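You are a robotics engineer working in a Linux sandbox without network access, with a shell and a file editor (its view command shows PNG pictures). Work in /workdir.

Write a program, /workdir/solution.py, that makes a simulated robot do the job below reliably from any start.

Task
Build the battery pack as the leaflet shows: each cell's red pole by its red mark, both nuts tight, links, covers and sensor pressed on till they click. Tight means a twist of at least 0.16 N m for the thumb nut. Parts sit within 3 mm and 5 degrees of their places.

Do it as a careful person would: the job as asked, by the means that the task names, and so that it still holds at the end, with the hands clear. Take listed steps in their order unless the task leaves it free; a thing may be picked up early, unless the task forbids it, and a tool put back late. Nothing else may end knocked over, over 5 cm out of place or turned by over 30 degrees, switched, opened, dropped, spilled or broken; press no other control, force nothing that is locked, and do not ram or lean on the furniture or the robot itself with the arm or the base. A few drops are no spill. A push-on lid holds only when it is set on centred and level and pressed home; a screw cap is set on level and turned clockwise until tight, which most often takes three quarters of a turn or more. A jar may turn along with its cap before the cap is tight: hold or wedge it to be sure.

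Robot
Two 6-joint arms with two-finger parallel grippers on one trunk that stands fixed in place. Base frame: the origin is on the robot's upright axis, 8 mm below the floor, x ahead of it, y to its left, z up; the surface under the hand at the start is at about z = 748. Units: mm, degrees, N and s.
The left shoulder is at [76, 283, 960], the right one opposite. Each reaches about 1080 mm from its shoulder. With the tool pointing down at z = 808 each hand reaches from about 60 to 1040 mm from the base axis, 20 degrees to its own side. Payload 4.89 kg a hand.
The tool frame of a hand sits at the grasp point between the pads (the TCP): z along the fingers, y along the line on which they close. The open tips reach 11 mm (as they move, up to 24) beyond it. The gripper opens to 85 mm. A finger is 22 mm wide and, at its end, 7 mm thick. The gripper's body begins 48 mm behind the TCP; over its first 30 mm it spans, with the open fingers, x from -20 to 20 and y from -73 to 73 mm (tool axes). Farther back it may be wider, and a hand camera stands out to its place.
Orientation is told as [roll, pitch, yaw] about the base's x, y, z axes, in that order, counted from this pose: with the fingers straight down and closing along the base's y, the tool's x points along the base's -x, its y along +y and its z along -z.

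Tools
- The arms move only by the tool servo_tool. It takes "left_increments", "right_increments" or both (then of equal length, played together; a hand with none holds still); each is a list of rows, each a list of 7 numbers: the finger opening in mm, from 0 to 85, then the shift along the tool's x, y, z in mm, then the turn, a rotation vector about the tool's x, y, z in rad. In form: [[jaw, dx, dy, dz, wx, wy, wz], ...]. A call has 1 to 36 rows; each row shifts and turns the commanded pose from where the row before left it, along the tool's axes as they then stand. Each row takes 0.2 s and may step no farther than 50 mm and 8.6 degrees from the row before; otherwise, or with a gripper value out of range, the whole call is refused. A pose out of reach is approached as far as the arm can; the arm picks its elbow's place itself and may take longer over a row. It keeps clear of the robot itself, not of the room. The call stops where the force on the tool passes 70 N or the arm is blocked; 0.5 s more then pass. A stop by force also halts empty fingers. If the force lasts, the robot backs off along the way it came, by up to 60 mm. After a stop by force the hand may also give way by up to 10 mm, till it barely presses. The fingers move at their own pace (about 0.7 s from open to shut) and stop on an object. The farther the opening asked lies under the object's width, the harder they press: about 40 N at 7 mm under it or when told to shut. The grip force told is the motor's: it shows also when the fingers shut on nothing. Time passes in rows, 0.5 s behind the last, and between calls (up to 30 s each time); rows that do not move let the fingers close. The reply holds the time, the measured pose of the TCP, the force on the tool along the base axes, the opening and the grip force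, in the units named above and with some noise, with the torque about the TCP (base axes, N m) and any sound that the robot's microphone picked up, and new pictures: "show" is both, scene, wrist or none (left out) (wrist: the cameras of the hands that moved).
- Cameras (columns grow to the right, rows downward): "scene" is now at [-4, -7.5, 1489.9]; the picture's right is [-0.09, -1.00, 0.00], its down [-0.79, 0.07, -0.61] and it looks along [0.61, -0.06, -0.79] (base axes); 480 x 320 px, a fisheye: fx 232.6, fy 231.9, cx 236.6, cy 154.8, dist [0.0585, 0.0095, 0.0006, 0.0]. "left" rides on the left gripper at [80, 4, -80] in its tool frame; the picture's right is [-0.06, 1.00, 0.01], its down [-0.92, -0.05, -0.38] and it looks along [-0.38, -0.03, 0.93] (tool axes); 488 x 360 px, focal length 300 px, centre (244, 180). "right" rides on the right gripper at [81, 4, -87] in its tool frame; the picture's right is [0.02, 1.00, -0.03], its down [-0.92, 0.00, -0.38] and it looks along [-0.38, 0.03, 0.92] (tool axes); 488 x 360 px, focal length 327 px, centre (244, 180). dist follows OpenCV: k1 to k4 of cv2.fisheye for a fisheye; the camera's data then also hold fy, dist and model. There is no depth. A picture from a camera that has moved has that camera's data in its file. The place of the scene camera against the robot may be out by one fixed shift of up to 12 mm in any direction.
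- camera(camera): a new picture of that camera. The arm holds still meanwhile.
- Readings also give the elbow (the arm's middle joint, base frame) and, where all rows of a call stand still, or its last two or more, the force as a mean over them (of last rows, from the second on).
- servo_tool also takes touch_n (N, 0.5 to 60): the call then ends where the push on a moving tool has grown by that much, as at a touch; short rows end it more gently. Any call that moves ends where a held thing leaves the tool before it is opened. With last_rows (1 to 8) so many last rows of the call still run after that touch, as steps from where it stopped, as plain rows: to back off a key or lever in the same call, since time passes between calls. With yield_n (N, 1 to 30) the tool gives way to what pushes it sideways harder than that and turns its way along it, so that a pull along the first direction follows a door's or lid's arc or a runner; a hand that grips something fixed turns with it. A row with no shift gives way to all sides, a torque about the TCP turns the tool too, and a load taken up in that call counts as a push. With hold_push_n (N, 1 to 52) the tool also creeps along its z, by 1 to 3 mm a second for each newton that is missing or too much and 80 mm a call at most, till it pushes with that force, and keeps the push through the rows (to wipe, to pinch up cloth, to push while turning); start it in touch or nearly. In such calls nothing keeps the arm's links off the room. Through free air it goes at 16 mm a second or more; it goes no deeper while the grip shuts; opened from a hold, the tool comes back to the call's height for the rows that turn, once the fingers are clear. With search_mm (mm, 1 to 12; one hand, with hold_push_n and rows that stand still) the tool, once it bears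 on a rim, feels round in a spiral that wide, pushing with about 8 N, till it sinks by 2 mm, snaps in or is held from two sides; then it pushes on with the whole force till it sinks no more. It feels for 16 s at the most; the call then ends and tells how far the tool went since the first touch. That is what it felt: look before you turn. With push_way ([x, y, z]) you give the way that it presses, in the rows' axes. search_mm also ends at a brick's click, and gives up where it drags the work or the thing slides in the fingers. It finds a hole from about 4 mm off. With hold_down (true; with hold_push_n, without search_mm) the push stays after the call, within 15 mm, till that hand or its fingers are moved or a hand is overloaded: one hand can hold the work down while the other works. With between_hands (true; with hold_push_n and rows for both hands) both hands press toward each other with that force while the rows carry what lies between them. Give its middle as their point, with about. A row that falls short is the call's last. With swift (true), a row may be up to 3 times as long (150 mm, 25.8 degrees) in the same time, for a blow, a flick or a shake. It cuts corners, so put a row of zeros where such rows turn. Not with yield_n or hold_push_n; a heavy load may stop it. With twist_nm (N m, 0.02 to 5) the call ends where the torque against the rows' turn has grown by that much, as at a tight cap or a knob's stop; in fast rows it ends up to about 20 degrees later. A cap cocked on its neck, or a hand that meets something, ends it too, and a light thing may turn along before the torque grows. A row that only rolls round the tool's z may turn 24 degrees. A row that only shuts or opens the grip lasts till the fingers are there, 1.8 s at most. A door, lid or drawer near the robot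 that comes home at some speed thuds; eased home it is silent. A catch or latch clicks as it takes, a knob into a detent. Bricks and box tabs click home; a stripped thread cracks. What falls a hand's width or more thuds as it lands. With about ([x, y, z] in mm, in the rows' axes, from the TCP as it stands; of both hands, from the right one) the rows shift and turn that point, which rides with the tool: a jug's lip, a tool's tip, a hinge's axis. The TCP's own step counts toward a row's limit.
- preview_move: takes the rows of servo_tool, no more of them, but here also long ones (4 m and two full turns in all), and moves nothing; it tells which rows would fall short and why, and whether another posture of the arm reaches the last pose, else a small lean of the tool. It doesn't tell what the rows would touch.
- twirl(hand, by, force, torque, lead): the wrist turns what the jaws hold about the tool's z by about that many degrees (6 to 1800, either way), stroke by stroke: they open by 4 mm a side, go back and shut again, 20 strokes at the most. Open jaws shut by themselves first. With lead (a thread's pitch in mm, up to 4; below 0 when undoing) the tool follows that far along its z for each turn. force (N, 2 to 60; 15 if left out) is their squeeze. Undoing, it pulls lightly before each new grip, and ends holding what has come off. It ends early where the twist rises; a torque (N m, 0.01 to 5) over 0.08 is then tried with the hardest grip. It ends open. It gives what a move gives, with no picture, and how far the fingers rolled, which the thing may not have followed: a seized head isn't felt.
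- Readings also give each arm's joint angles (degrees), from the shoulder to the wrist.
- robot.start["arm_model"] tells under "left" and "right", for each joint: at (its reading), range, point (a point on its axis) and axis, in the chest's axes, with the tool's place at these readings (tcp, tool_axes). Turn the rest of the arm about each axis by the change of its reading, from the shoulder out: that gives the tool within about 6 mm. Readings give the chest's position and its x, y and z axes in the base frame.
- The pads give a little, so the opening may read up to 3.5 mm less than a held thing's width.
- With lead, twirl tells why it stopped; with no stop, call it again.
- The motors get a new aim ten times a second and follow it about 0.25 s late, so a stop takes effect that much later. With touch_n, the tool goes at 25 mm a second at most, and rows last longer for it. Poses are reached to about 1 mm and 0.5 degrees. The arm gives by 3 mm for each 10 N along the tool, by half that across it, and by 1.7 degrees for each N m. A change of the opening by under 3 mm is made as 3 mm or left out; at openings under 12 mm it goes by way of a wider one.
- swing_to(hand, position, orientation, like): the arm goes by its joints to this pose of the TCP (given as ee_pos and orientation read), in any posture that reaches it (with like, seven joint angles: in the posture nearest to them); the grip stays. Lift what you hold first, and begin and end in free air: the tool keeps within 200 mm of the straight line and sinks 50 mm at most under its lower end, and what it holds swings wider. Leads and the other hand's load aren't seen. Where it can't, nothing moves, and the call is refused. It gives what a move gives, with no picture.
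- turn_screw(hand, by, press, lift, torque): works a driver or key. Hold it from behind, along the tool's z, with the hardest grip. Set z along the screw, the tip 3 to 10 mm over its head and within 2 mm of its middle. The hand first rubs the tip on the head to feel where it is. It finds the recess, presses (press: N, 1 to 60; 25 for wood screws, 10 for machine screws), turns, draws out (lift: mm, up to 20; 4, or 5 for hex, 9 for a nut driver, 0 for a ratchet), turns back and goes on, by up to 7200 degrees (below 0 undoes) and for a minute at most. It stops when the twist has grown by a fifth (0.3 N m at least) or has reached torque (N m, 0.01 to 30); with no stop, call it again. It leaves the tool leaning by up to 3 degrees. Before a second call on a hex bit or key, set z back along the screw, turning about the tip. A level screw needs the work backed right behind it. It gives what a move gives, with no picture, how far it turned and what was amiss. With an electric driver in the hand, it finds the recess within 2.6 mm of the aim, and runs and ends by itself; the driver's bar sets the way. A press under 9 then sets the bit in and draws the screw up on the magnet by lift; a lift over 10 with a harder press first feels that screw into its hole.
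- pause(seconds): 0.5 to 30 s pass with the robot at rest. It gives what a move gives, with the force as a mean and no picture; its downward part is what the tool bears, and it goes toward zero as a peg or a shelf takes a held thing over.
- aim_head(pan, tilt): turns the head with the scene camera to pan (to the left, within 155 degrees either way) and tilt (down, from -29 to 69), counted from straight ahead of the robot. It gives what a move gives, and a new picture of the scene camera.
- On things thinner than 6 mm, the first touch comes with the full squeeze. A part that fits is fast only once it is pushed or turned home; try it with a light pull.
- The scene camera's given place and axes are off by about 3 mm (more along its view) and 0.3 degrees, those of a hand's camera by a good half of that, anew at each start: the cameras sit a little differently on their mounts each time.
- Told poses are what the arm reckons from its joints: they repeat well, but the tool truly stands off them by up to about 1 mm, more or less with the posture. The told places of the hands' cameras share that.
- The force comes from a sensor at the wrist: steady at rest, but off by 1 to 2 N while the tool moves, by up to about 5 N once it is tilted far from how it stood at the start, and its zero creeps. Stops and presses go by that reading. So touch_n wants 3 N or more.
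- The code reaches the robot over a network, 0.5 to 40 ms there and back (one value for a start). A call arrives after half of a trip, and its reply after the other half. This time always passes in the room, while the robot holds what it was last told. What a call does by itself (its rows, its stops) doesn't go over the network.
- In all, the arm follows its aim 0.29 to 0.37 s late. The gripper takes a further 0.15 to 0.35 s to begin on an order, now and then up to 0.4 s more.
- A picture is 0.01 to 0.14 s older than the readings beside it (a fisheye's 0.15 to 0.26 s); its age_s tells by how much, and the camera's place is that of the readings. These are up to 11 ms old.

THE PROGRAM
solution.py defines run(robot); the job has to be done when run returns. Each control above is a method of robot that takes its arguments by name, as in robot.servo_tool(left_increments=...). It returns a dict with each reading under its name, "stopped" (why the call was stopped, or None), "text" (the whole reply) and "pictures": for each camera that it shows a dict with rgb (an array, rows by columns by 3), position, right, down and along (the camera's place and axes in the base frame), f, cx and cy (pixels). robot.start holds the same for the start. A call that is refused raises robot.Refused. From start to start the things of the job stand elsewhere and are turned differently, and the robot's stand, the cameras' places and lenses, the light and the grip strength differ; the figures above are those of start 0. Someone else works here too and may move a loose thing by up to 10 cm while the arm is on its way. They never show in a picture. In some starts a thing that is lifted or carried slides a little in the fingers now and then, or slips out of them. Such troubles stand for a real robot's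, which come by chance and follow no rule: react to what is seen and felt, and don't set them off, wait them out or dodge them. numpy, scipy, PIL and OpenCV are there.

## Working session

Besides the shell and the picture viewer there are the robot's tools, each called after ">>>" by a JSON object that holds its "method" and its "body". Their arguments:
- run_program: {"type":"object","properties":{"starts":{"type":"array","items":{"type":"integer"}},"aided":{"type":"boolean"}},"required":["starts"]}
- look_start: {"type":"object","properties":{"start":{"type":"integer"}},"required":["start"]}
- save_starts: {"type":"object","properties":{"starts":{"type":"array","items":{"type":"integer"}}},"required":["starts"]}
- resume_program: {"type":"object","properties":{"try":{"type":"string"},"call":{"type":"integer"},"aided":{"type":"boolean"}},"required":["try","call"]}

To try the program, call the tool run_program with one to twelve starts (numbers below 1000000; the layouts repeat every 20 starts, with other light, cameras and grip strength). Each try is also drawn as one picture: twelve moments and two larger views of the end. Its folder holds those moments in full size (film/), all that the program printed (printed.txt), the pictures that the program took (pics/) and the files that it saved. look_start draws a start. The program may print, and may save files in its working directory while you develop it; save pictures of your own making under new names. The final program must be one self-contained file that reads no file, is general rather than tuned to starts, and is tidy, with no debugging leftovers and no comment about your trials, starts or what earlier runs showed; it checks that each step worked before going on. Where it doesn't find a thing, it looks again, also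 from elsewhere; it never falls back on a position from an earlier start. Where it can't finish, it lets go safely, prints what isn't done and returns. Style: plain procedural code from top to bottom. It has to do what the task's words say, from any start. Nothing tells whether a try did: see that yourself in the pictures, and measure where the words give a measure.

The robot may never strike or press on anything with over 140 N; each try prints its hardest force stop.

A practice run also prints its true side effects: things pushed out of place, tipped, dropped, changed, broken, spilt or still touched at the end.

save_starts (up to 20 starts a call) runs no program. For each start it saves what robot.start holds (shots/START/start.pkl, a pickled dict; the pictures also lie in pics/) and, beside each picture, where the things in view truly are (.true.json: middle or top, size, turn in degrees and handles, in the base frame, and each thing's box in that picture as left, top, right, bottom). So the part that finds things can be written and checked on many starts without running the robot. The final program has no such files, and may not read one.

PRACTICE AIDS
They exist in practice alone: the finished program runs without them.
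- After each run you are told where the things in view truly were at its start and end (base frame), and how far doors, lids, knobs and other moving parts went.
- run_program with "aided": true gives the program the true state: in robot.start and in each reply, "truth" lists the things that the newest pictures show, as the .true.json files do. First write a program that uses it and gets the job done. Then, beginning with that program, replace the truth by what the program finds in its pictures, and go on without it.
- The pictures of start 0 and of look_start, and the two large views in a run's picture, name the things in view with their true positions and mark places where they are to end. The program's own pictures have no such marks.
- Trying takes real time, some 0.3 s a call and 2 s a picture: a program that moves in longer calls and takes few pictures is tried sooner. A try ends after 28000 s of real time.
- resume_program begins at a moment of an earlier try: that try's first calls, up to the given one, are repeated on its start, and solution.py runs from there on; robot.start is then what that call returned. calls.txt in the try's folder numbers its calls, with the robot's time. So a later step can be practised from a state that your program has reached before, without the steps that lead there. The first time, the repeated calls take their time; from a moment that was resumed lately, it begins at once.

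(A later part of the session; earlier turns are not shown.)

```bash
cd /workdir && cat src/50_find* src/65_survey* src/70_plan*
```

```text
# ---------------------------------------------------------------- finding the parts

WORK_AREA = (250, -850), (1200, 850)
KIT = {"cell": 4, "barrier": 3, "frame": 1, "link": 3, "nut": 2, "holder": 1, "sensor": 1,
       "red cover": 1, "black cover": 1}


def on_table(kind, turn):
    """The pose of a part that rests on the table, turned this way."""
    return shift(z=STATE["table"] - apply(turn, corners_of(kind))[:, 2].min()) @ turn


def turned_copies(poses, key, point, step):
    """The poses turned about the upright in steps, with a point of the part over a point of the table."""
    turned = [spin(z=yaw) @ pose for pose in poses for yaw in range(0, 360, step)]
    return np.array([shift(*(point - apply(pose, key))[:2]) @ pose for pose in turned])


def find_case(views):
    """Finds the case, and by it the height of the table and the size of the parts."""
    grid = level_grid(*WORK_AREA, 5, STATE["table"] + 30)
    found = []
    for point in colour_peaks("grey", views, [grid], 25, 0.15, 8):
        poses = turned_copies([shift(z=STATE["table"])], np.zeros(3), point, 10)
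        poses = np.concatenate([poses @ shift(x=offset) for offset in range(-70, 71, 10)])
        found.append(best_pose("case", poses, views, (9, 9, 10, 0, 0, 5), 10))
    if not found:
        return None, 0.0
    pose = max(found, key=lambda item: item[1])[0]
    both = np.array([pose @ shift(x=bays * PITCH) @ spin(z=yaw) for bays in (-2, 0, 2) for yaw in (0, 180)])
    pose = both[np.argmax(likeness("case", both, views))]
    pose, on_edge = fit_edges("case", pose, views, (5, 5, 8, 0, 0, 3), reaches=(4, 3, 2), scale_doubt=0.03)
    return pose, on_edge


def candidates(kind, model, views, low, high, fallen):
    """Everything unknown in this stretch of the table that looks like such a part, the likeliest first.

    A fallen part is also looked for on its other sides, leaning, and on top of other things.
    """
    shape, size = SHAPES[model], np.median(np.ptp(corners_of(kind), axis=0))
    poses = [on_table(kind, rest) for rest in shape["rests"]]
    colour, key, blur = shape["colour"], middle_of(kind), min(size / 3, 12)
    if "key" in shape and (kind == "frame" or not fallen):
        colour, key, blur = shape["key"]
        key, poses = np.multiply(key, STATE["scale"]), poses[:3 if fallen else 1]
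    level = np.mean([apply(pose, key)[2] for pose in poses[:3]])
    grids = [level_grid(low, high, 2, level + height) for height in (range(0, 100, 12) if fallen else shape.get("feet", [0]))]
    searches = [(poses, (5, 5, 1 + 4 * fallen, 0, 0, 10), 8, 0)]
    if fallen or kind == "frame":
        leaning = [raised(poses[0], 10) @ spin(x=lean) for lean in (-20, 0, 20) if kind == "frame"]
        searches.append((poses + leaning, (7, 7, 7, 8, 8, 8), 14, 0.06))
    found = []
    for point in colour_peaks(colour, views, grids, blur, 0.04, 40 if model == "racked barrier" else 16):
        for starts, play_room, rounds, oddness in searches:
            tried = raised(turned_copies(starts, key, point, 6 if kind == "frame" else 10), point[2] - level)
            if likeness(model, tried, views).max() > 0.25:
                pose, score = best_pose(model, tried, views, play_room, rounds)
                found.append({"kind": kind, "pose": pose, "score": score - oddness, "sure": kind in LAID_IN and not fallen})
    distinct = []
    for part in sorted(found, key=lambda part: -part["score"]):
        if not mere_print(part, STATE["parts"]) and not in_mid_air(part, STATE["parts"]) and all(
                np.linalg.norm(centre_of(part) - centre_of(other)) > 0.55 * size for other in distinct):
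            distinct.append(part)
    return distinct


def mere_print(part, others):
    """Whether what looks like a part lies within one of the others or in a tall thing."""
    kind, middle = part["kind"], centre_of(part)
    for other in others:
        least = 8 if other["kind"] == "frame" and not other.get("fitted") else 0.5 if kind == "barrier" != other["kind"] else 3.5
        if distance_to_blocks(other, middle) < least:
            return True
    in_case = kind not in LAID_IN and distance_to(STATE["case"], middle + 12 * UP) < 3
    return in_case or STATE["tall"].query_ball_point(middle, 30, return_length=True) > 8


def in_mid_air(part, others):
    """Whether nothing is there that could bear the part."""
    balls = part_balls(part["kind"])
    points = apply(part["pose"], balls[:, :3])
    gaps = [points[:, 2].min() - STATE["table"] - 20] + [distance_to_blocks(other, points).min() for other in others]
    return min(gaps) - balls[0, 3] > 8 or points[:, 2].min() - balls[0, 3] < STATE["table"] - 8


def new_parts(kind, views, low, high, fallen=False):
    """The best candidates, ranked by colours and edges together."""
    models = {("barrier", False): ["racked barrier"], ("frame", True): ["frame", "overturned frame"]}.get((kind, fallen), [kind])
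    found = [part for model in models for part in candidates(kind, model, views, low, high, fallen)[:KIT[kind] + 3]]
    for part in found:
        lean = 3 if kind == "frame" or fallen else 0
        part["pose"], on_edge = fit_edges(kind, part["pose"], views, (2, 2, 2, lean, lean, 5), STATE["parts"], reaches=(3, 2))
        part["score"] += on_edge
    return sorted(found, key=lambda part: -part["score"])


def turned_over(kind, pose):
    """The poses in which a part fills about the same space another way round."""
    turns = [spin(x=180), spin(y=180), spin(z=180)][:3 if kind in LAID_IN else 1]
    turns = {"barrier": [spin(x=90)], "link": [spin(x=90), spin(x=180), spin(x=270)]}.get(kind, turns)
    return [pose @ shift(*middle_of(kind)) @ turn @ shift(*-middle_of(kind)) for turn in turns]


def weighed(kind, pose, views, others, lean, reaches):
    """A pose fitted to the edges, with the share of the outline on them and a score for how likely it is."""
    pose, on_edge = fit_edges(kind, pose, views, (3, 3, 3, lean, lean, 20), others, reaches=reaches, coloured=kind != "barrier")
    part = {"kind": kind, "pose": pose}
    odd = 0.12 * (resting_frame(part)[0][2, 2] < 0.995) + (mere_print(part, others) or in_mid_air(part, others))
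    odd += 0.15 * (kind == "barrier" and abs(pose[2, 1]) > 0.9 and pose[2, 3] > STATE["table"] + 33.5 * STATE["scale"])
    upright = 0.1 * pose[2, 2] - 0.05 * pose[2, 2] ** 2
    return on_edge + close_likeness(kind, pose, views) + upright - odd, on_edge, pose


def how_it_lies(kind, middle, views, others):
    """Tries a part on each of its sides and each way round near a place, level at first and then leaning.

    Gives the best pose, the share of its outline that lies on edges, and its lead over the best other way up.
    """
    found, slack = [], 8 if kind in LAID_IN else 4
    places = middle + 3.5 * slack * lattice(range(-2, 3), range(-2, 3), 0)
    places = [place for place in places if all(distance_to_blocks(other, place) > 6 for other in others if other["kind"] == kind)]
    for lean in (0, 15):
        for rest in SHAPES[kind]["rests"]:
            poses = np.concatenate([turned_copies([on_table(kind, rest)], middle_of(kind), place, 15) for place in [middle, *places]])
            poses = np.concatenate([poses, raised(poses, max(0, middle[2] - apply(poses[0], middle_of(kind))[2]))])
            pose = best_pose(kind, poses, views, (slack, slack, slack if lean else 1, lean, lean, 10), 14 if lean else 7)[0]
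            axes = moved_to(resting_frame({"kind": kind, "pose": pose})[0], apply(pose, middle_of(kind)))
            for yaw in range(0, 180, 90 if kind not in ROUND else 180 if abs(rest[2, 2]) > 0.5 else 45):
                turned = axes @ spin(z=yaw) @ inverse(axes) @ pose
                if kind in ROUND or np.ptp(likeness(kind, np.array([pose, turned]), views)) < 0.2:
                    found.append(weighed(kind, turned, views, others, lean, (6 + slack / 2, 5, 3, 2)))
        for _, _, pose in sorted(found, key=lambda item: -item[0])[:3]:
            found += [weighed(kind, other, views, others, lean, (4, 2)) for other in turned_over(kind, pose)]
        score, on_edge, pose = max(found, key=lambda item: item[0])
        if on_edge > 0.7:
            break
    agreements = np.array([item[2][:3, 2] @ pose[:3, 2] for item in found])
    rivals = (np.abs(agreements) if kind == "barrier" else agreements) < 0.7
    return pose, on_edge * (score > on_edge), score - np.max([item[0] for item in found], where=rivals, initial=0)


def where_expected(part, views):
    """Fits a part near its known pose, a small correction being likelier than a large one."""
    kind, axes = part["kind"], moved_to(resting_frame(part)[0], centre_of(part))
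    sway = (3, 3) if axes[2, 2] < 0.99 or kind == "frame" and not part.get("fitted") else (0, 3 * (kind == "barrier"))
    starts = [(0, (3, 2)), (0, (9, 5, 3, 2))] + [(aside, (4, 3, 2)) for aside in (-6, -3, 3, 6) if kind == "barrier"]
    fits = [fit_edges(kind, part["pose"] @ shift(x=aside), views, (2, 2, 2, *sway, 3), all_but(part), axes, reaches=reaches)
            for aside, reaches in starts]
    return max(fits, key=lambda fit: fit[1] + 0.02 * (fit is fits[0]))


def all_but(*parts):
    return [known for known in STATE["parts"] if not any(known is part for part in parts)]


# ---------------------------------------------------------------- getting to know the workplace

STATIONS = [((330, 250, 750), (680, 0)), ((300, 70, 720), (620, 420)), ((420, 160, 770), (800, 250)),
            ((440, 300, 690), (520, 480)), ((500, 45, 730), (450, 250)), ((560, 220, 680), (800, 450)),
            ((620, 110, 650), (850, 50)), ((660, 270, 590), (560, 330)), ((730, 50, 560), (700, 420)),
            ((790, 180, 490), (850, 220))]


def begin(robot):
    nothing = cKDTree(np.zeros((0, 3)))
    STATE.update(robot=robot, table=745.0, scale=1.0, middle=0.0, side_room=1000.0, safe_level=0.0,
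                 parts=[], tall=nothing, low=nothing, margin=TALL_MARGINS[0], working=None, clicked=False, failed=[])
    STATE.update(steps=leaflet_steps(), dice=np.random.default_rng(0))
    for hand in HANDS:
        STATE[hand] = {"arm": arm_dimensions(robot.start, hand), "jaw": 85, "mount_error": np.eye(4), "load": None}
    note(robot.start)
    for hand in HANDS:
        side = STATE[hand]
        side["aim"], side["mount"] = side["pose"], inverse(side["pose"]) @ side["view"]["told"]
    play({hand: straight(STATE[hand]["aim"], raised(STATE[hand]["aim"], STATE["table"] + 420 - STATE[hand]["aim"][2, 3]))
          for hand in HANDS})
    for hand in HANDS:
        park(hand)
    STATE["side_room"] = 530.0


def survey(offset=0):
    """Pictures of the whole table from high up, each from another place."""
    views = []
    for hand, sign in zip(HANDS, (1, -1)):
        for eye, target in STATIONS:
            views += look_from(hand, [np.multiply(eye, (1, sign, 1)) + (-offset - back, 0, STATE["table"]) for back in (0, 40, 80)],
                               (target[0], sign * target[1] + STATE["middle"], STATE["table"] + 100))
        STATE[hand]["table_colour"] = table_colour([view for view in views if view["hand"] == hand])
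    return views


def fit_camera_seat(hand, views, doubt, reaches):
    """Finds how the camera truly sits on its hand from pictures of the case."""
    case = STATE["case"]
    case["pose"], on_edge = fit_edges("case", case["pose"], [view for view in views if view["hand"] == hand], doubt,
                                      STATE["parts"][1:], reaches=reaches, scale_doubt=0.01, mount_doubt=2.0)
    STATE["table"] = case["pose"][2, 3]
    return on_edge


def take_stock():
    """Finds the case, the parts and whatever else stands on the table."""
    for offset in (0, 30, 60):
        views = survey(offset)
        pose, on_edge = find_case(views)
        if on_edge > SEEN:
            break
    else:
        raise Trouble("the case is not to be seen")
    STATE["case"] = {"kind": "case", "pose": pose, "fitted": True}
    STATE.update(parts=[STATE["case"]], middle=pose[1, 3], side_room=680.0)
    for hand in HANDS:
        fit_camera_seat(hand, views, (2, 2, 2, 0, 0, 1), (3, 2))
    tall, low = tall_things(views), low_things(views)
    for kind, count in KIT.items():
        if kind not in ("cell", "barrier"):
            chart_room(tall, low)
        found = new_parts(kind, views, *WORK_AREA)[:count]
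        STATE["parts"] += found + [{"kind": "rack", "pose": moved_to(part["pose"], [*centre_of(part)[:2], STATE["table"]])}
                                   for part in found if kind == "barrier"]
    chart_room(tall, low)
    STATE["bench"] = cv2.convexHull(np.array([centre_of(part)[:2] for part in STATE["parts"]], np.float32))


def calibrate(hand):
    middle, yaw = apply(STATE["case"]["pose"], (0, 0, 50)), heading(STATE["case"]["pose"][:, 0])
    ways = [(yaw + turn, slant) for turn, slant in ((-90, 25), (-90, 50), (0, 25), (90, 25), (90, 50), (180, 25))]
    views = look_round(hand, middle, 220, sorted(ways, key=lambda way: way[0] % 360))
    fit_camera_seat(hand, views, (3, 3, 3, 0, 0, 1), (7, 4, 2.5, 2))


# ---------------------------------------------------------------- choosing how to grip

DETOUR = 120
OFF_MIDDLE = {"frame": (0, -25, 25, -50, 50), "barrier": (0, -24, 24)}
FITTED_ASLANT = ("barrier", "link", "red cover", "black cover")
GRIP_FLOOR = {"barrier": 44, "cell": 49, "frame": 0.9, "nut": 4, "link": 4, "sensor": 17.5, "red cover": 6, "black cover": 6}


def stands_upright(part):
    return part["pose"][2, 2] > 0.8


def resting_frame(part):
    """A frame under the part's middle with z along its most upright way, and the part's size along the frame's axes."""
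    kind, axes = part["kind"], part["pose"][:3, :3]
    size = np.ptp(np.array(SHAPES[kind]["blocks"][0], float), axis=0) * STATE["scale"]
    if kind in ROUND and abs(axes[2, 2]) < 0.8:
        across = unit(np.cross(axes[:, 2], UP))
        axes = np.c_[across, np.cross(axes[:, 2], across), axes[:, 2]]
    up = int(np.argmax(np.abs(axes[2])))
    along = 0 if up == 2 else 2
    x, z = axes[:, along], axes[:, up] * np.sign(axes[2, up])
    frame = shift(*(centre_of(part) - z * size[up] / 2))
    frame[:3, :3] = np.c_[x, np.cross(z, x), z]
    return frame, size[[along, 3 - up - along, up]]


def grips_at(frame, lean, width, along, floor):
    """The two tool poses that lean toward the frame's x, with the pads' lowest corner at a given place."""
    pose = frame @ shift(along, 0, floor) @ spin(y=lean) @ shift(-11, 0, tip_reach(width))
    return [{"pose": pose @ spin(z=flip) @ DOWNWARD, "width": width, "span": width, "askew": np.eye(4), "fuss": 0.0}
            for flip in (0, 180) if width < 66]


def plain_grips(part, leans, any_way=False):
    """Grips from above that close the way the part is fitted, or any way that the jaws span."""
    kind, (frame, size) = part["kind"], resting_frame(part)
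    floor = GRIP_FLOOR[kind] * STATE["scale"] if stands_upright(part) else max(1.0, size[2] - 22)
    if kind in ROUND and abs(part["pose"][2, 2]) > 0.8:
        yaws = range(0, 360, 15)
    elif any_way and kind not in ROUND:
        yaws = (0, 90, 180, 270)
    else:
        yaws = (90, 270) if kind == "barrier" else (0, 180)
    grips = []
    for yaw in yaws:
        for lean in [lean for lean in leans if lean or yaw < 180]:
            slope, high, width = np.tan(np.radians(lean + 0.01)), (size[2] - floor) / 2, size[int(yaw % 180 == 0)]
            along = (min(high / slope, 22 * np.hypot(1, slope) - high * slope) - high * slope) / 2
            for aside in OFF_MIDDLE.get(kind, [0]):
                grips += [dict(grip, fuss=lean + 0.3 * abs(aside))
                          for grip in grips_at(frame @ spin(z=yaw), lean, width, along + aside, floor)]
    return grips


def rough_grips(part):
    """Grips that are off the middle, leaning or askew: good enough to move a part out of a tight place."""
    frame, size = resting_frame(part)
    dice, height, grips = STATE["dice"], size[2], []
    for _ in range(2500):
        yaw = dice.choice(range(0, 360, 5 if part["kind"] in ROUND and abs(part["pose"][2, 2]) > 0.8 else 90))
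        length, width = size[:2] if yaw % 180 == 0 else size[1::-1]
        along, floor = dice.uniform((-length / 2, max(1, height - 24)), (length / 2 + 16, max(1, height / 2 - 3, height - 14)))
        lean, tilt, twist = dice.uniform(0, 55), dice.choice((-12, 0, 12)), dice.choice((-20, 0, 20))
        for grip in grips_at(np.eye(4), lean, width, along, floor):
            pad = apply(grip["pose"], lattice(np.arange(-10.5, 11), 0, tip_reach(width) - np.arange(0.5, 30)))
            touched = pad[(np.abs(pad[:, 0]) < length / 2) & (pad[:, 2] < height)]
            if len(touched) > min(80, 9 * height) and (length > 30 or touched[:, 0].min() < -2 and touched[:, 0].max() > 2):
                pivot = frame @ spin(z=yaw) @ shift(*touched.mean(0))
                askew = pivot @ spin(z=twist) @ spin(x=tilt) @ inverse(pivot)
                span = width + 0.25 * abs(twist) + 2 * PIN * (part["kind"] == "sensor" and width > length)
                grips.append(dict(grip, pose=askew @ frame @ spin(z=yaw) @ grip["pose"], askew=askew, span=span,
                                  fuss=20 + 0.3 * lean + abs(tilt) + 0.5 * abs(twist) + 0.5 * abs(touched[:, 0].mean())))
    return grips


def tipping_grips(part):
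    """Grips on a frame that lies face down or on its edge, to tip it so far that it can only come down face up."""
    frame, (length, width, height) = resting_frame(part)
    if height > length:
        return [dict(grip, frame=frame @ spin(y=40)) for grip in plain_grips(part, (0, 15, 30), any_way=True)]
    return [dict(grip, frame=frame @ spin(z=yaw) @ spin(y=120), fuss=lean / 2)
            for yaw in (0, 180) for lean in range(10, 51, 10) if part["pose"][2, 2] < 0
            for grip in grips_at(frame @ spin(z=yaw), lean, width, length / 2 - 8, GRIP_FLOOR["frame"])]


def righting_grips(part):
    """Slanted grips on a lying part that leave the fingers clear of the table after a quarter turn."""
    frame, size = resting_frame(part)
    if part["kind"] == "frame":
        return tipping_grips(part)
    if part["pose"][2, 2] < -0.8:
        turns = [(yaw, size[[1, 0, 2]]) for yaw in (range(0, 360, 30) if part["kind"] in ROUND else (90, 270))]
    else:
        turns = [(yaw, size) for yaw in ((0, 180) if part["kind"] == "barrier" else (0,))]
    foot = 38 * STATE["scale"] if part["kind"] == "barrier" else 1.2
    grips = []
    for yaw, (length, width, height) in turns:
        for lean in (34, 39, 45, 51, 56):
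            along = max(22 * np.cos(np.radians(lean)) + foot - length / 2, length / 2 - 14)
            for grip in grips_at(frame @ spin(z=yaw), lean, width, along, max(1.0, height / 2 - 12)):
                grips.append(dict(grip, frame=frame @ spin(z=yaw) @ spin(y=90)))
    return grips


def bother(hand, point):
    """What speaks against using this hand at a place: a change of hands, or reaching far across."""
    beyond = (STATE["middle"] - point[1]) * np.sign(STATE[hand]["arm"]["base"][1])
    return 6 * (hand != STATE["working"]) + 0.06 * max(0, beyond)


def rated(part, grips):
    """For each hand the best few of the grips, with what speaks against each."""
    best = []
    for hand in HANDS:
        options, extra = [], bother(hand, centre_of(part))
        for span in {grip["span"] for grip in grips}:
            same, gaps = [grip for grip in grips if grip["span"] == span], (min(16, 85 - span), 8)
            costs = np.array([strain(hand, [grip["pose"] for grip in same], span + gap, [part], 7) + (16 - gap) for gap in gaps])
            options += [dict(grip, hand=hand, opening=span + gaps[cost.argmin()], cost=cost.min() + grip["fuss"] + extra)
                        for grip, cost in zip(same, costs.T)]
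        options = cheap_ones(options, 40)
        for grip in options:
            pose = grip["pose"]
            grip["hold"] = inverse(pose) @ grip["askew"] @ part["pose"]
            grip["on_socket"] = part["kind"] not in LAID_IN and abs(grip["hold"][1, 2]) > 0.7
            grip["cost"] += strain(hand, [pose @ shift(z=-45), raised(pose, 30)], grip["opening"], [part], 10).max()
            misses = [apart(pose @ shift(z=20), failed @ shift(z=20)) for failed in STATE["failed"]]
            grip["cost"] += 60 * grip["on_socket"] + sum(45 + 45 * (angle < 25) for distance, angle in misses if distance < 12)
        best += cheap_ones(options, 8)
    return best


def cheap_ones(plans, count):
    return sorted(plans, key=lambda plan: plan["cost"])[:count]


def cheapest(plans):
    return min(plans, key=lambda plan: plan["cost"], default={"cost": 9 * IMPOSSIBLE})


def with_goal(part, grip, goals, extra=0.0):
    """The grip with the best of these poses to bring the part to."""
    poses = np.array(goals) @ inverse(grip["hold"])
    costs = strain(grip["hand"], poses, grip["width"] + 5, [part], 3) + extra
    costs += strain(grip["hand"], raised(poses, 60), grip["width"], [part], 10)
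    costs += [0.02 * abs(posture(grip["hand"], pose)["roll"]) + bother(grip["hand"], pose[:3, 3]) / 2 for pose in poses]
    return dict(grip, goal=goals[costs.argmin()], cost=grip["cost"] + costs.min())


def plan_fitting(part, seat):
    """The best grip with which a part can go straight into its seat."""
    kind, plans = part["kind"], []
    if stands_upright(part):
        choices = [plain_grips(part, [lean]) for lean in ((0,) if kind in ("nut", "sensor") else (0, 10, 20, 30))]
    else:
        choices = [righting_grips(part)] * int(kind in FITTED_ASLANT and part["pose"][2, 2] > -0.8)
    for grips in choices:
        for grip in rated(part, grips):
            turns = (0, 180) if kind in ("barrier", "link") else (0,)
            if kind in ROUND:
                squared = 90 - heading(grip["hold"][1])
                turns = squared + np.arange(0, 360, 180 if kind == "sensor" else 30)
            goals = [seat @ spin(z=turn) for turn in turns]
            if kind == "barrier":
                goals += [goal @ shift(*2 * middle_of(kind)) @ spin(y=180) for goal in goals]
            plans.append(with_goal(part, grip, goals, 0 if stands_upright(part) else 45))
        if cheapest(plans)["cost"] < 40:
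            break
    return cheapest(plans)


def free_spots(part, count):
    """Open places on the table, well within reach and near the part and the case, with what speaks against each."""
    points = level_grid((400, STATE["middle"] - 480), (820, STATE["middle"] + 480), 20, STATE["table"] + 15).reshape(-1, 3)
    points = points[[cv2.pointPolygonTest(STATE["bench"], tuple(point[:2]), True) > -40 for point in points]]
    room = free_distance(points, [part]) - np.ptp(corners_of(part["kind"]), axis=0)[:2].max() / 2
    costs = 0.5 * np.maximum(0, 80 - room)
    costs += 0.02 * sum(np.linalg.norm(points - centre_of(thing), axis=1) for thing in (part, STATE["case"]))
    spots = []
    for index in np.argsort(costs):
        if len(spots) < count and all(np.linalg.norm(points[index] - spot) > 70 for spot, _ in spots):
            spots.append((points[index], costs[index]))
    return spots


def table_goals(part, frame, spots, step):
    """Poses of the part on these spots with the frame's z upright, and what speaks against each."""
    kind = part["kind"]
    rest, balls = on_table(kind, inverse(frame) @ part["pose"]), part_balls(kind)
    goals = np.concatenate([turned_copies([rest], middle_of(kind), spot, step) for spot, _ in spots])
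    room = np.min(free_distance(np.array([apply(goal, balls[:, :3]) for goal in goals]), [part]) - balls[:, 3], 1)
    return goals, np.repeat([cost for _, cost in spots], 360 // step) + IMPOSSIBLE * (room < 15)


def plan_righting(part):
    """The best way to stand a lying part up on the table, or the sensor in its holder."""
    spots, plans = free_spots(part, 6), []
    holder = [known for known in STATE["parts"] if known["kind"] == "holder" and part["kind"] == "sensor"]
    for grip in cheap_ones(rated(part, righting_grips(part)), 10):
        if holder and part["pose"][2, 2] > -0.8:
            goals, costs = [holder[0]["pose"] @ shift(z=11.4 * STATE["scale"]) @ spin(z=yaw) for yaw in range(0, 360, 15)], 0
            grip["base"] = holder[0]
        else:
            goals, costs = table_goals(part, grip["frame"], spots, 30)
        poses = np.array(goals) @ inverse(grip["hold"])
        costs = costs + strain(grip["hand"], poses, grip["width"] + 10, [part, *holder], 12)
        costs += strain(grip["hand"], poses @ shift(z=-50), grip["width"] + 10, [part], 12)
        costs += [0.03 * apart(pose, grip["pose"])[1] + bother(grip["hand"], pose[:3, 3]) / 2 for pose in poses]
        plans.append(dict(grip, goal=goals[costs.argmin()], cost=grip["cost"] + costs.min()))
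    return cheapest(plans)


def plan_onward(part, base, seat):
    """The best way to fit a part as it lies, or else to stand it up."""
    plan = dict(plan_fitting(part, base["pose"] @ seat), base=base)
    if plan["cost"] < 160 or part["kind"] == "barrier" or stands_upright(part):
        return plan
    righting = plan_righting(part)
    return cheapest([plan, dict(righting, cost=righting["cost"] + DETOUR)])


def plan_shifting(part, base, seat):
    """The best way to move a part, as it lies, to a place from which it is easy to go on."""
    grips = rated(part, plain_grips(part, (0, 10, 20, 30), any_way=True))
    if cheapest(grips)["cost"] > 100:
        grips += rated(part, rough_grips(part))
    if cheapest(grips)["cost"] >= IMPOSSIBLE:
        return cheapest(grips)
    goals, costs = table_goals(part, resting_frame(part)[0], free_spots(part, 3), 45)
    real = part["pose"]
    for index, part["pose"] in enumerate(goals):
        costs[index] += min(500, plan_onward(part, base, seat)["cost"])
    part["pose"] = real
    return cheapest(with_goal(part, grip, goals, costs + DETOUR) for grip in cheap_ones(grips, 10))


def make_plan(part, base, seat):
    """The next thing to do with a part: fit it, stand it up, or first move it to where it is better seen and reached."""
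    if part.pop("misfit", False):
        return plan_shifting(part, base, seat)
    plan = plan_onward(part, base, seat)
    topples = part["kind"] in ("barrier", "sensor") and stands_upright(part)
    if plan["cost"] < min(IMPOSSIBLE, 200 + 250 * part.get("moves", 0) + IMPOSSIBLE * topples):
        return plan
    return cheapest([plan, plan_shifting(part, base, seat)])
```

```bash
cd /workdir && cat src/40_fit* src/55_room*; cat exp8.py; cat build.py
```

```text
# ---------------------------------------------------------------- measuring parts in pictures

BLUR_DOUBT = 0.3


def placed(poses, points):
    """Points of a part for each of its poses."""
    return (points * STATE["scale"]) @ poses[:, :3, :3].transpose(0, 2, 1) + poses[:, None, :3, 3]


def silhouette_match(kind, poses, views):
    """How well the part's colour fills its silhouette at each of these poses, and ends with it."""
    shape, found, seen = SHAPES[kind], 0.0, 0.0
    for view in views:
        pixels = project(view, placed(poses, shape["solid"]))
        rim = np.take_along_axis(pixels, np.argmax(pixels @ circle(0, 0, 0, 1, 14)[:, :2].T, 1)[..., None], 1)
        rim, middle = (rim + np.roll(rim, 1, 1)) / 2, pixels.mean(1, keepdims=True)
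        rings = np.concatenate([middle + size * (rim - middle) for size in (0.7, 0.9, 1.12, 1.3)], 1)
        shown = sample(open_sight(view), rings)
        found, seen = found + shown * sample(colour_map(view, shape["colour"]), rings), seen + shown
    inner, outer = (found.reshape(len(poses), 2, -1).sum(2) / np.maximum(seen.reshape(len(poses), 2, -1).sum(2), 14)).T
    return inner - outer


def sockets_seen(kind, pose, views):
    """A half if the close views plainly show sockets in the part's underside, minus a half if they show it without."""
    sockets, total = SHAPES[kind].get("sockets", ()), 0.0
    for x in sockets:
        middle, ratios = apply(pose, (x * STATE["scale"], 0, 0)), []
        for view in views:
            sight = camera_pose(view)[:3, 3] - middle
            across = unit(np.cross(sight, pose[:3, 2]))
            pixels = project(view, middle + np.outer([-5.2, -1, 1, 5.2], across)[:, None]
                             + np.outer([-1, 0, 1], np.cross(across, pose[:3, 2])))
            if sample(open_sight(view), pixels).min() > 0.9 and np.linalg.norm(sight) < 300 and unit(sight) @ pose[:3, 2] < -0.25:
                grey = sample(balanced(view), pixels).mean((1, 2))
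                ratios.append(grey[1:3].mean() / (min(grey[0], grey[3]) + 0.001))
        total += (ramp(min(ratios), 0.84, -0.16) - 0.5) / len(sockets) if ratios else 0
    return total


def close_likeness(kind, pose, views):
    """The likeness of a well fitted pose, counting sockets that show on the underside or on another side."""
    elsewhere = max(0, *[sockets_seen(kind, other, views) for other in turned_over(kind, pose)])
    return likeness(kind, pose[None], views)[0] + 0.6 * (sockets_seen(kind, pose, views) - elsewhere)


def likeness(kind, poses, views):
    """How well the colours in the views agree with a part at each of these poses."""
    total = silhouette_match(kind, poses, views) if SHAPES[kind].get("silhouette") else np.zeros(len(poses))
    for points, facing, colour, weight in SHAPES[kind]["spots"]:
        world = placed(poses, points)
        found, seen = 0.0, 0.0
        for view in views:
            pixels = project(view, world)
            shown = sample(open_sight(view), pixels)
            if facing is not None:
                toward = unit(camera_pose(view)[:3, 3] - world[:, 0])
                shown = shown * ramp(np.sum(toward * (poses[:, :3, :3] @ facing), 1), 0.15, 0.1)[:, None]
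            found = found + shown * sample(colour_map(view, colour), pixels)
            seen = seen + shown
        total += weight * np.mean(found / np.maximum(seen, max(1, len(views) / 4)), 1)
    return total


def best_pose(kind, poses, views, play_room, rounds=7):
    """Improves the likeliest of the poses by trying ever smaller shifts and turns about the part's middle."""
    dice = np.random.default_rng(0)
    scores = likeness(kind, poses, views)
    for size in np.geomspace(1, 0.12, rounds):
        keep = np.argsort(-scores)[:max(4, int(16 * size))]
        tried = np.repeat(poses[keep], 240 // len(keep), 0)
        change = dice.normal(size=(len(tried), 6)) * play_room * size
        middle = tried[:, :3, :3] @ middle_of(kind) + tried[:, :3, 3]
        tried[:, :3, :3] = Rotation.from_rotvec(change[:, 3:], degrees=True).as_matrix() @ tried[:, :3, :3]
        tried[:, :3, 3] = middle + change[:, :3] - tried[:, :3, :3] @ middle_of(kind)
        poses, scores = np.concatenate([poses[keep], tried]), np.r_[scores[keep], likeness(kind, tried, views)]
    return poses[np.argmax(scores)], float(scores.max())


def colour_share(colour, views, grid):
    """For each point of a level grid, the share of the views that show this colour there, and their number."""
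    found, seen = 0.0, 0.0
    for view in views:
        image, shown = from_above(view, colour_map(view, colour), grid)
        found, seen = found + image * shown, seen + shown
    return found / np.maximum(seen, 2), seen


def colour_peaks(colour, views, grids, blur, least, count):
    """The places on a stack of level grids where most views show this colour."""
    width = blur / (grids[0][1, 0, 0] - grids[0][0, 0, 0])
    shares = [colour_share(colour, views, grid)[0] for grid in grids]
    share = np.array([cv2.GaussianBlur(layer, (0, 0), width) - cv2.GaussianBlur(layer, (0, 0), 3 * width) for layer in shares])
    peaks = (share == ndimage.maximum_filter(share, int(3 * width) + 2)) & (share > least)
    return np.array(grids)[peaks][np.argsort(-share[peaks])][:count]


def behind(eye, points, pose, blocks):
    """Which points are hidden from the eye by one of the blocks."""
    eye, points = apply(inverse(pose), eye), apply(inverse(pose), points)
    rays = unit(eye - points) + 1e-9
    hidden = np.zeros(len(points), bool)
    for low, high in blocks:
        first, second = (low - points) / rays, (high - points) / rays
        hidden |= np.maximum(first, second).min(1) > np.maximum(np.minimum(first, second).max(1), 2.5)
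    return hidden


def outline_points(kind, pose, view, others, coloured=True):
    """Points along the edges of a part that the view should show, with their outward ways and colours."""
    shape, scale = SHAPES[kind], STATE["scale"]
    loops = [(polygon * scale, colour, True) for polygon, colour in shape["marks"]
             if colour != "lit from above" or pose[2, :3] @ unit(np.cross(*np.diff(polygon[:3], axis=0))) > 0.4]
    if shape["solid"] is not None:
        pixels = project(view, apply(pose, shape["solid"] * scale)).astype(np.float32)
        rim = cv2.convexHull(pixels, clockwise=True, returnPoints=False)[:, 0]
        loops.append((shape["solid"][rim] * scale, shape["colour"] if coloured else "any", False))
    rows = [np.zeros((0, 9))]
    for loop, colour, printed in loops:
        pixels = project(view, apply(pose, loop))
        if cv2.contourArea(pixels.astype(np.float32), True) > -8:
            continue
        for start, end, step in zip(loop, np.roll(loop, -1, 0), np.roll(pixels, -1, 0) - pixels):
            count = int(np.clip(1.15 * np.linalg.norm(step) ** 0.5, 1, 16))
            shares = (np.arange(count)[:, None] + 1) / (count + 1)
            rows.append(np.c_[start + shares * (end - start),
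                              np.tile([*unit([-step[1], step[0]]), *CHANNELS[colour], printed], (count, 1))])
    rows = np.vstack(rows)
    eye, world = camera_pose(view)[:3, 3], apply(pose, rows[:, :3])
    half, tip = view["opening"] / 2, tip_reach(view["opening"])
    fingers = np.array([((-13, half - 0.5, -60), (13, half + 16, tip + 2)), ((-13, -half - 16, -60), (13, 0.5 - half, tip + 2))])
    hidden = behind(eye, world, view["tool"], fingers)
    hidden |= behind(eye, world, pose, np.array(shape["blocks"]) * scale) & (rows[:, 8] > 0)
    for other in others:
        hidden |= behind(eye, world, other["pose"], np.array(SHAPES[other["kind"]]["blocks"]) * scale + [[-1], [1]])
    return rows[~hidden, :3], rows[~hidden, 3:5], rows[~hidden, 5:8]


def nearest_edges(view, pixels, outward, channels, reach):
    """Searches across each expected edge for the real one; gives its place and whether there is one."""
    steps = np.arange(-reach - 1.5, reach + 1.6, 0.5)
    across = pixels[:, None] + steps[None, :, None] * outward[:, None]
    along = (outward[:, ::-1] * (1, -1))[:, None]
    profile = sum(sample(balanced(view), across + offset * along) for offset in (-1, 0, 1)) / 3
    slope = -2 * ndimage.gaussian_filter1d(profile, 1.4, axis=1, order=1, mode="nearest")
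    strength = np.where(channels.any(1)[:, None], np.sum(slope * channels[:, None], 2), np.linalg.norm(slope, axis=2))
    before, middle, after = strength[:, :-2], strength[:, 1:-1], strength[:, 2:]
    peaks = middle * (middle >= before) * (middle > after)
    best = np.arange(len(pixels)), np.argmax(peaks * np.exp(-0.5 * (steps[1:-1] / reach) ** 2), 1)
    curve = np.minimum(before[best] - 2 * middle[best] + after[best], -1e-6)
    offset = steps[1:-1][best[1]] + 0.25 * (before[best] - after[best]) / curve
    return pixels + offset[:, None] * outward, peaks[best] > 0.02


def fit_edges(kind, pose, views, doubt, others=(), axes=None, reaches=(7, 4, 2.5), scale_doubt=0.0, mount_doubt=0.0, coloured=True):
    """Moves a part's outline onto the edges in the views.

    doubt tells how far the pose may be out along and about the axes (by default the base's, at the part's middle).
    The parts' common scale and the seat of the camera on its hand can be found at the same time.
    Gives the pose and the share of the outline that lies on an edge.
    """
    axes = shift(*apply(pose, middle_of(kind))) if axes is None else axes
    side, scale = STATE[views[0]["hand"]], STATE["scale"]
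    mount = side["mount_error"]
    doubts = np.r_[doubt, mount_doubt * np.array([1, 1, 1, 0.1, 0.1, 0.1]), scale_doubt, BLUR_DOUBT]
    free = np.flatnonzero(doubts)

    def take(change):
        side["mount_error"], STATE["scale"] = mount @ stepped(change[6:12]), scale + change[12]
        return axes @ stepped(change) @ inverse(axes) @ pose

    def misses(change, edges):
        moved = take(change)
        return np.concatenate([np.sum((project(view, apply(moved, points * STATE["scale"])) - found) * outward, 1)
                               for view, points, outward, found in edges] + [[]]) + change[13]

    change = np.zeros(14)
    for reach in reaches:
        moved, edges, expected = take(change), [], 0
        for view in views:
            points, outward, channels = outline_points(kind, moved, view, others, coloured)
            pixels = project(view, apply(moved, points))
            inside = np.all((pixels > reach + 3) & (pixels < np.array(view["rgb"].shape[1::-1]) - reach - 4), 1)
            if inside.any():
                found, good = nearest_edges(view, pixels[inside], outward[inside], channels[inside], reach)
                edges.append((view, points[inside][good] / STATE["scale"], outward[inside][good], found[good]))
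                expected += inside.sum()
        for _ in range(4):
            miss = misses(change, edges)
            slopes = np.array([misses(change + 0.01 * doubts * (np.arange(14) == index), edges) - miss for index in free]) * 100
            weighted = slopes / (1 + (miss / (0.25 * reach)) ** 2)
            step = np.linalg.solve(weighted @ slopes.T + np.eye(len(free)), weighted @ miss + change[free] / doubts[free])
            change[free] -= step * doubts[free]
    on_edge = np.sum(np.exp(-misses(change, edges) ** 2)) / max(expected, 12)
    return take(change), float(on_edge)


# ---------------------------------------------------------------- what is in the way

# Tall things are charted some 15 mm too wide, so the hand's margin from them may shrink where a part lies close by.
TALL_MARGINS = (12, 9, 6, 3, 0, -3, -6, -8, -10, -12, -13, -14, -15)
ARM_RADIUS = 62.0


def edge_agreement(views, greys, grid):
    """How well the edges in the views coincide when they are laid onto a level grid."""
    total, power, seen = 0j, 0.0, 0.0
    for view, grey in zip(views, greys):
        image, shown = from_above(view, grey, grid)
        shown = cv2.erode(shown.astype(np.float32), np.ones((7, 7)))
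        image = cv2.GaussianBlur(image, (0, 0), 0.8)
        slope = (cv2.Sobel(image, -1, 1, 0) + 1j * cv2.Sobel(image, -1, 0, 1)) / 8
        slope *= shown / (np.abs(slope) + 0.03)
        total, power, seen = total + slope, power + np.abs(slope) ** 2, seen + shown
    common = cv2.blur(np.abs(total) ** 2 - power, (7, 7))
    return common / cv2.blur((seen + 1) * (power + 0.015 * seen) + 0.1, (7, 7))


def tall_things(views):
    """Points above the table at which the views agree better than anywhere else along their rays."""
    grids = [level_grid(*WORK_AREA, 3, STATE["table"] + height) for height in range(0, 330, 7)]
    greys = [cv2.GaussianBlur(np.log(balanced(view).min(2) + 0.15), (0, 0), 0.7) for view in views]
    agreement = np.array([edge_agreement(views, greys, grid) for grid in grids], np.float32)
    likely = agreement > 0.3
    points, scores = np.concatenate([grid[where] for grid, where in zip(grids, likely)]), agreement[likely]
    wins, bare, seen = 0.0, 0.0, 0.0
    for view, grey in zip(views, greys):
        size = view["rgb"].shape[1::-1]
        best = np.max([cv2.warpPerspective(layer, level_homography(view, grid), size)
                       for layer, grid in zip(agreement, grids)], 0)
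        pixels = project(view, points)[:, ::-1].T
        shown = ndimage.map_coordinates(open_sight(view), pixels, order=0)
        wins, seen = wins + shown * (scores > ndimage.map_coordinates(best, pixels, order=1) - 0.03), seen + shown
        plain = (colour_map(view, "table") > 0.5) & (cv2.morphologyEx(grey, cv2.MORPH_GRADIENT, np.ones((5, 5))) < 0.1)
        bare = bare + shown * ndimage.map_coordinates(plain, pixels, order=0)
    heights = points[:, 2] - STATE["table"]
    points = points[(wins > 0.6 * seen) & (wins > 3) & (bare < 0.15 * seen) & (heights > 30) & (heights < 298)]
    return points[cKDTree(points).query_ball_point(points, 20, return_length=True) > 40]


def low_things(views):
    """Points on whatever covers a patch of the table."""
    grid = level_grid(*WORK_AREA, 2.5, STATE["table"] + 3)
    share, seen = colour_share("table", views, grid)
    return grid[ndimage.binary_opening((share < 0.25) & (seen > 1), np.ones((2, 2)))] + 5 * UP


def distance_to(part, points):
    """How far the points are from the box round a part."""
    box, local = corners_of(part["kind"]), apply(inverse(part["pose"]), points)
    return np.linalg.norm(local - np.clip(local, box.min(0), box.max(0)), axis=-1)


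def chart_room(tall, low):
    """Keeps what else stands on the table, apart from the parts."""
    for part in STATE["parts"]:
        tall, low = tall[distance_to(part, tall) > 35], low[distance_to(part, low) > 6]
    columns = [tall[tall[:, 2] - drop > STATE["table"] + 25] - drop * UP for drop in range(0, 320, 12)]
    STATE["tall"] = cKDTree(np.unique(np.round(np.vstack(columns) / 12), axis=0) * 12)
    STATE["low"] = cKDTree(low)


def hand_balls(hand, opening):
    """Balls that cover the hand, as rows of x, y, z in the tool's frame and radius; the pads' ends come first."""
    half, tip = opening / 2, tip_reach(opening)
    balls = [(x, side * (half + 3.5), tip - 3.5, 3.5) for side in (-1, 1) for x in (-8, -3, 3, 8)]
    for side in (-1, 1):
        balls += [(x, side * (half + 6.3), tip - back, 6.3) for x in (-5, 5) for back in (13, 21, 30, 39)]
        balls += [(0, side * (half + 15), tip - back, 17) for back in (58, 76)]
    balls += [(0, y, z, 25) for y in (-50, -25, 0, 25, 50) for z in (-72, -98)]
    balls += [(0, 0, z, 48) for z in (-130, -165, -200)] + [(-43, 0, -101, 29), (52, 0, -115, 25)]
    return np.array(balls + [(*(STATE[hand]["mount"][:3, 3] + (3, 0, -15)), 32)])


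def arm_balls(hand, pose):
    """Balls along the arm, from the upper arm, which is stouter, round the elbow to the wrist."""
    places = np.r_[0.4:0.9:0.15, 1, 1.5, 2:3:0.17, 3:5.1:0.5]
    middles = [np.interp(places, range(6), axis) for axis in posture(hand, pose)["joints"].T]
    return np.c_[np.transpose(middles), ARM_RADIUS + 14 * (places < 2)]


def part_balls(kind):
    """Balls that fill the box round a part."""
    low, high = corners_of(kind).min(0), corners_of(kind).max(0)
    radius = min(np.min(high - low) / 2, 7)
    middles = lattice(*[np.linspace(a + radius, b - radius, int((b - a - 2 * radius) / 12 + 1.99)) for a, b in zip(low, high)])
    return np.c_[middles, np.full(len(middles), radius)]


def free_distance(points, without=(), margin=TALL_MARGINS[0]):
    """How far each point is from everything on the table."""
    distances = [STATE["tall"].query(points, distance_upper_bound=150)[0] - margin,
                 STATE["low"].query(points, distance_upper_bound=120)[0]]
    distances += [distance_to_blocks(part, points) for part in all_but(*without)]
    return np.min(distances, 0)


def distance_to_blocks(part, points):
    local = apply(inverse(part["pose"]), points)
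    return np.min([np.linalg.norm(local - np.clip(local, low, high), axis=-1)
                   for low, high in np.array(SHAPES[part["kind"]]["blocks"]) * STATE["scale"]], 0)


def parked(hand):
    """Where a hand waits while the other one works."""
    base = STATE[hand]["arm"]["base"]
    return shift(base[0] + 320, 0.75 * base[1] + 0.4 * STATE["middle"], STATE["table"] + 620) @ DOWNWARD


def clearance(hand, poses, opening, without=()):
    """For each tool pose, how far hand, arm and load stay from things, table, the sides and the other arm."""
    balls, load = hand_balls(hand, opening), STATE[hand]["load"]
    if load and not any(load is part for part in without):
        carried = part_balls(load["kind"])
        balls = np.vstack([balls, np.c_[apply(STATE[hand]["hold"], carried[:, :3]), carried[:, 3]]])
        without = [load, *without]
    balls = np.array([np.vstack([np.c_[apply(pose, balls[:, :3]), balls[:, 3]], arm_balls(hand, pose)]) for pose in poses])
    middles = balls[..., :3]
    above = middles[..., 2] - STATE["table"]
    above[:, :8] = 4 * above[:, :8] - 3
    other = HANDS[hand == "left"]
    rival = np.vstack([arm_balls(other, parked(other))[:, :3], apply(parked(other), [(0, 0, -20), (30, 0, -110)])])
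    margins = np.where(balls[..., 3] < ARM_RADIUS, STATE["margin"], max(STATE["margin"], 8))
    distances = [free_distance(middles, without, margins), above, cKDTree(rival).query(middles)[0] - 100,
                 STATE["side_room"] - np.abs(middles[..., 1] - STATE["middle"])]
    return np.min(np.min(distances, 0) - balls[..., 3], 1)


LIMIT[0]=2200
_run=run;_advance=advance
def advance(step,base):
    snapshot(step['kind']);return _advance(step,base)
_print=print
def print(*a,**k):
    if 'file' not in k:
        log('PRINT',*a)
        if 'slipped' in str(a[0]):return
        a=(f'[{CALLS[0]}]',*[str(x)[:150] for x in a])
    _print(*a,**k)
_travel=travel;RNG=[]
def travel(hand,goal,show=None):
    side=STATE[hand];part=side['load']
    if part and not RNG:RNG.append(np.random.default_rng(int(STATE['case']['pose'][0,3]*1000)+CALLS[0]))
    if part and not part.get('tested') and RNG[0].random()<.5:
        part['tested']=True;path=free_way(hand,goal)
        if path:
            play({hand:path[:RNG[0].integers(2,len(path)+1)]})
            j=side['jaw'];side['jaw']=min(85,side['span']+5);play({hand:[side['aim']]*2});side['jaw']=j;play({hand:[side['aim']]*3})
            log('PRINT DROP',part['kind'],np.round(apply(inverse(STATE['case']['pose']),side['pose'][:3,3])))
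            raise Trouble("it has slipped out of the fingers")
    return _travel(hand,goal,show)
def build():
    for step in STATE["steps"]:
        base = next(part for part in STATE["parts"] if part["kind"] == step["base"])
        STATE.update(clicked=False, failed=[], searches=0)
        for _ in range(14):
            if not step["done"] and STATE["searches"] < 2:
                try:
                    free_hands()
                    step["done"] = advance(step, base)
                except Trouble as trouble:
                    print(f"{step['kind']}: {trouble}")
        if not step["done"]:
            print('FAILED',step['kind'])
            if step['kind'] in LAID_IN:return
            if step['part']:step['part']['fitted']=True
            continue
        step["part"].update(fitted=True, pose=base["pose"] @ step["seat"])
def run(robot):
    robot=Spy(robot)
    try:
        if RESUME:restore(robot,*RESUME);build();wind_up()
        else:_run(robot)
    except Trouble as e: print(e)
    finally: finish()
import sys,glob,base64
# build.py [exp.py [try call]]
s=''.join(open(f).read() for f in sorted(glob.glob('/workdir/src/*.py')))
if len(sys.argv)>1:
    r='None' if len(sys.argv)<4 else repr((base64.b64encode(open(f'/workdir/runs/{sys.argv[2]}/state{sys.argv[3]}.bin','rb').read()).decode(),int(sys.argv[3])))
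    s+=open('/workdir/harness.py').read()+f'RESUME={r}\n'+open(sys.argv[1]).read()
else: s=s.rstrip()+'\n'
compile(s,'solution.py','exec');open('/workdir/solution.py','w').write(s)
```

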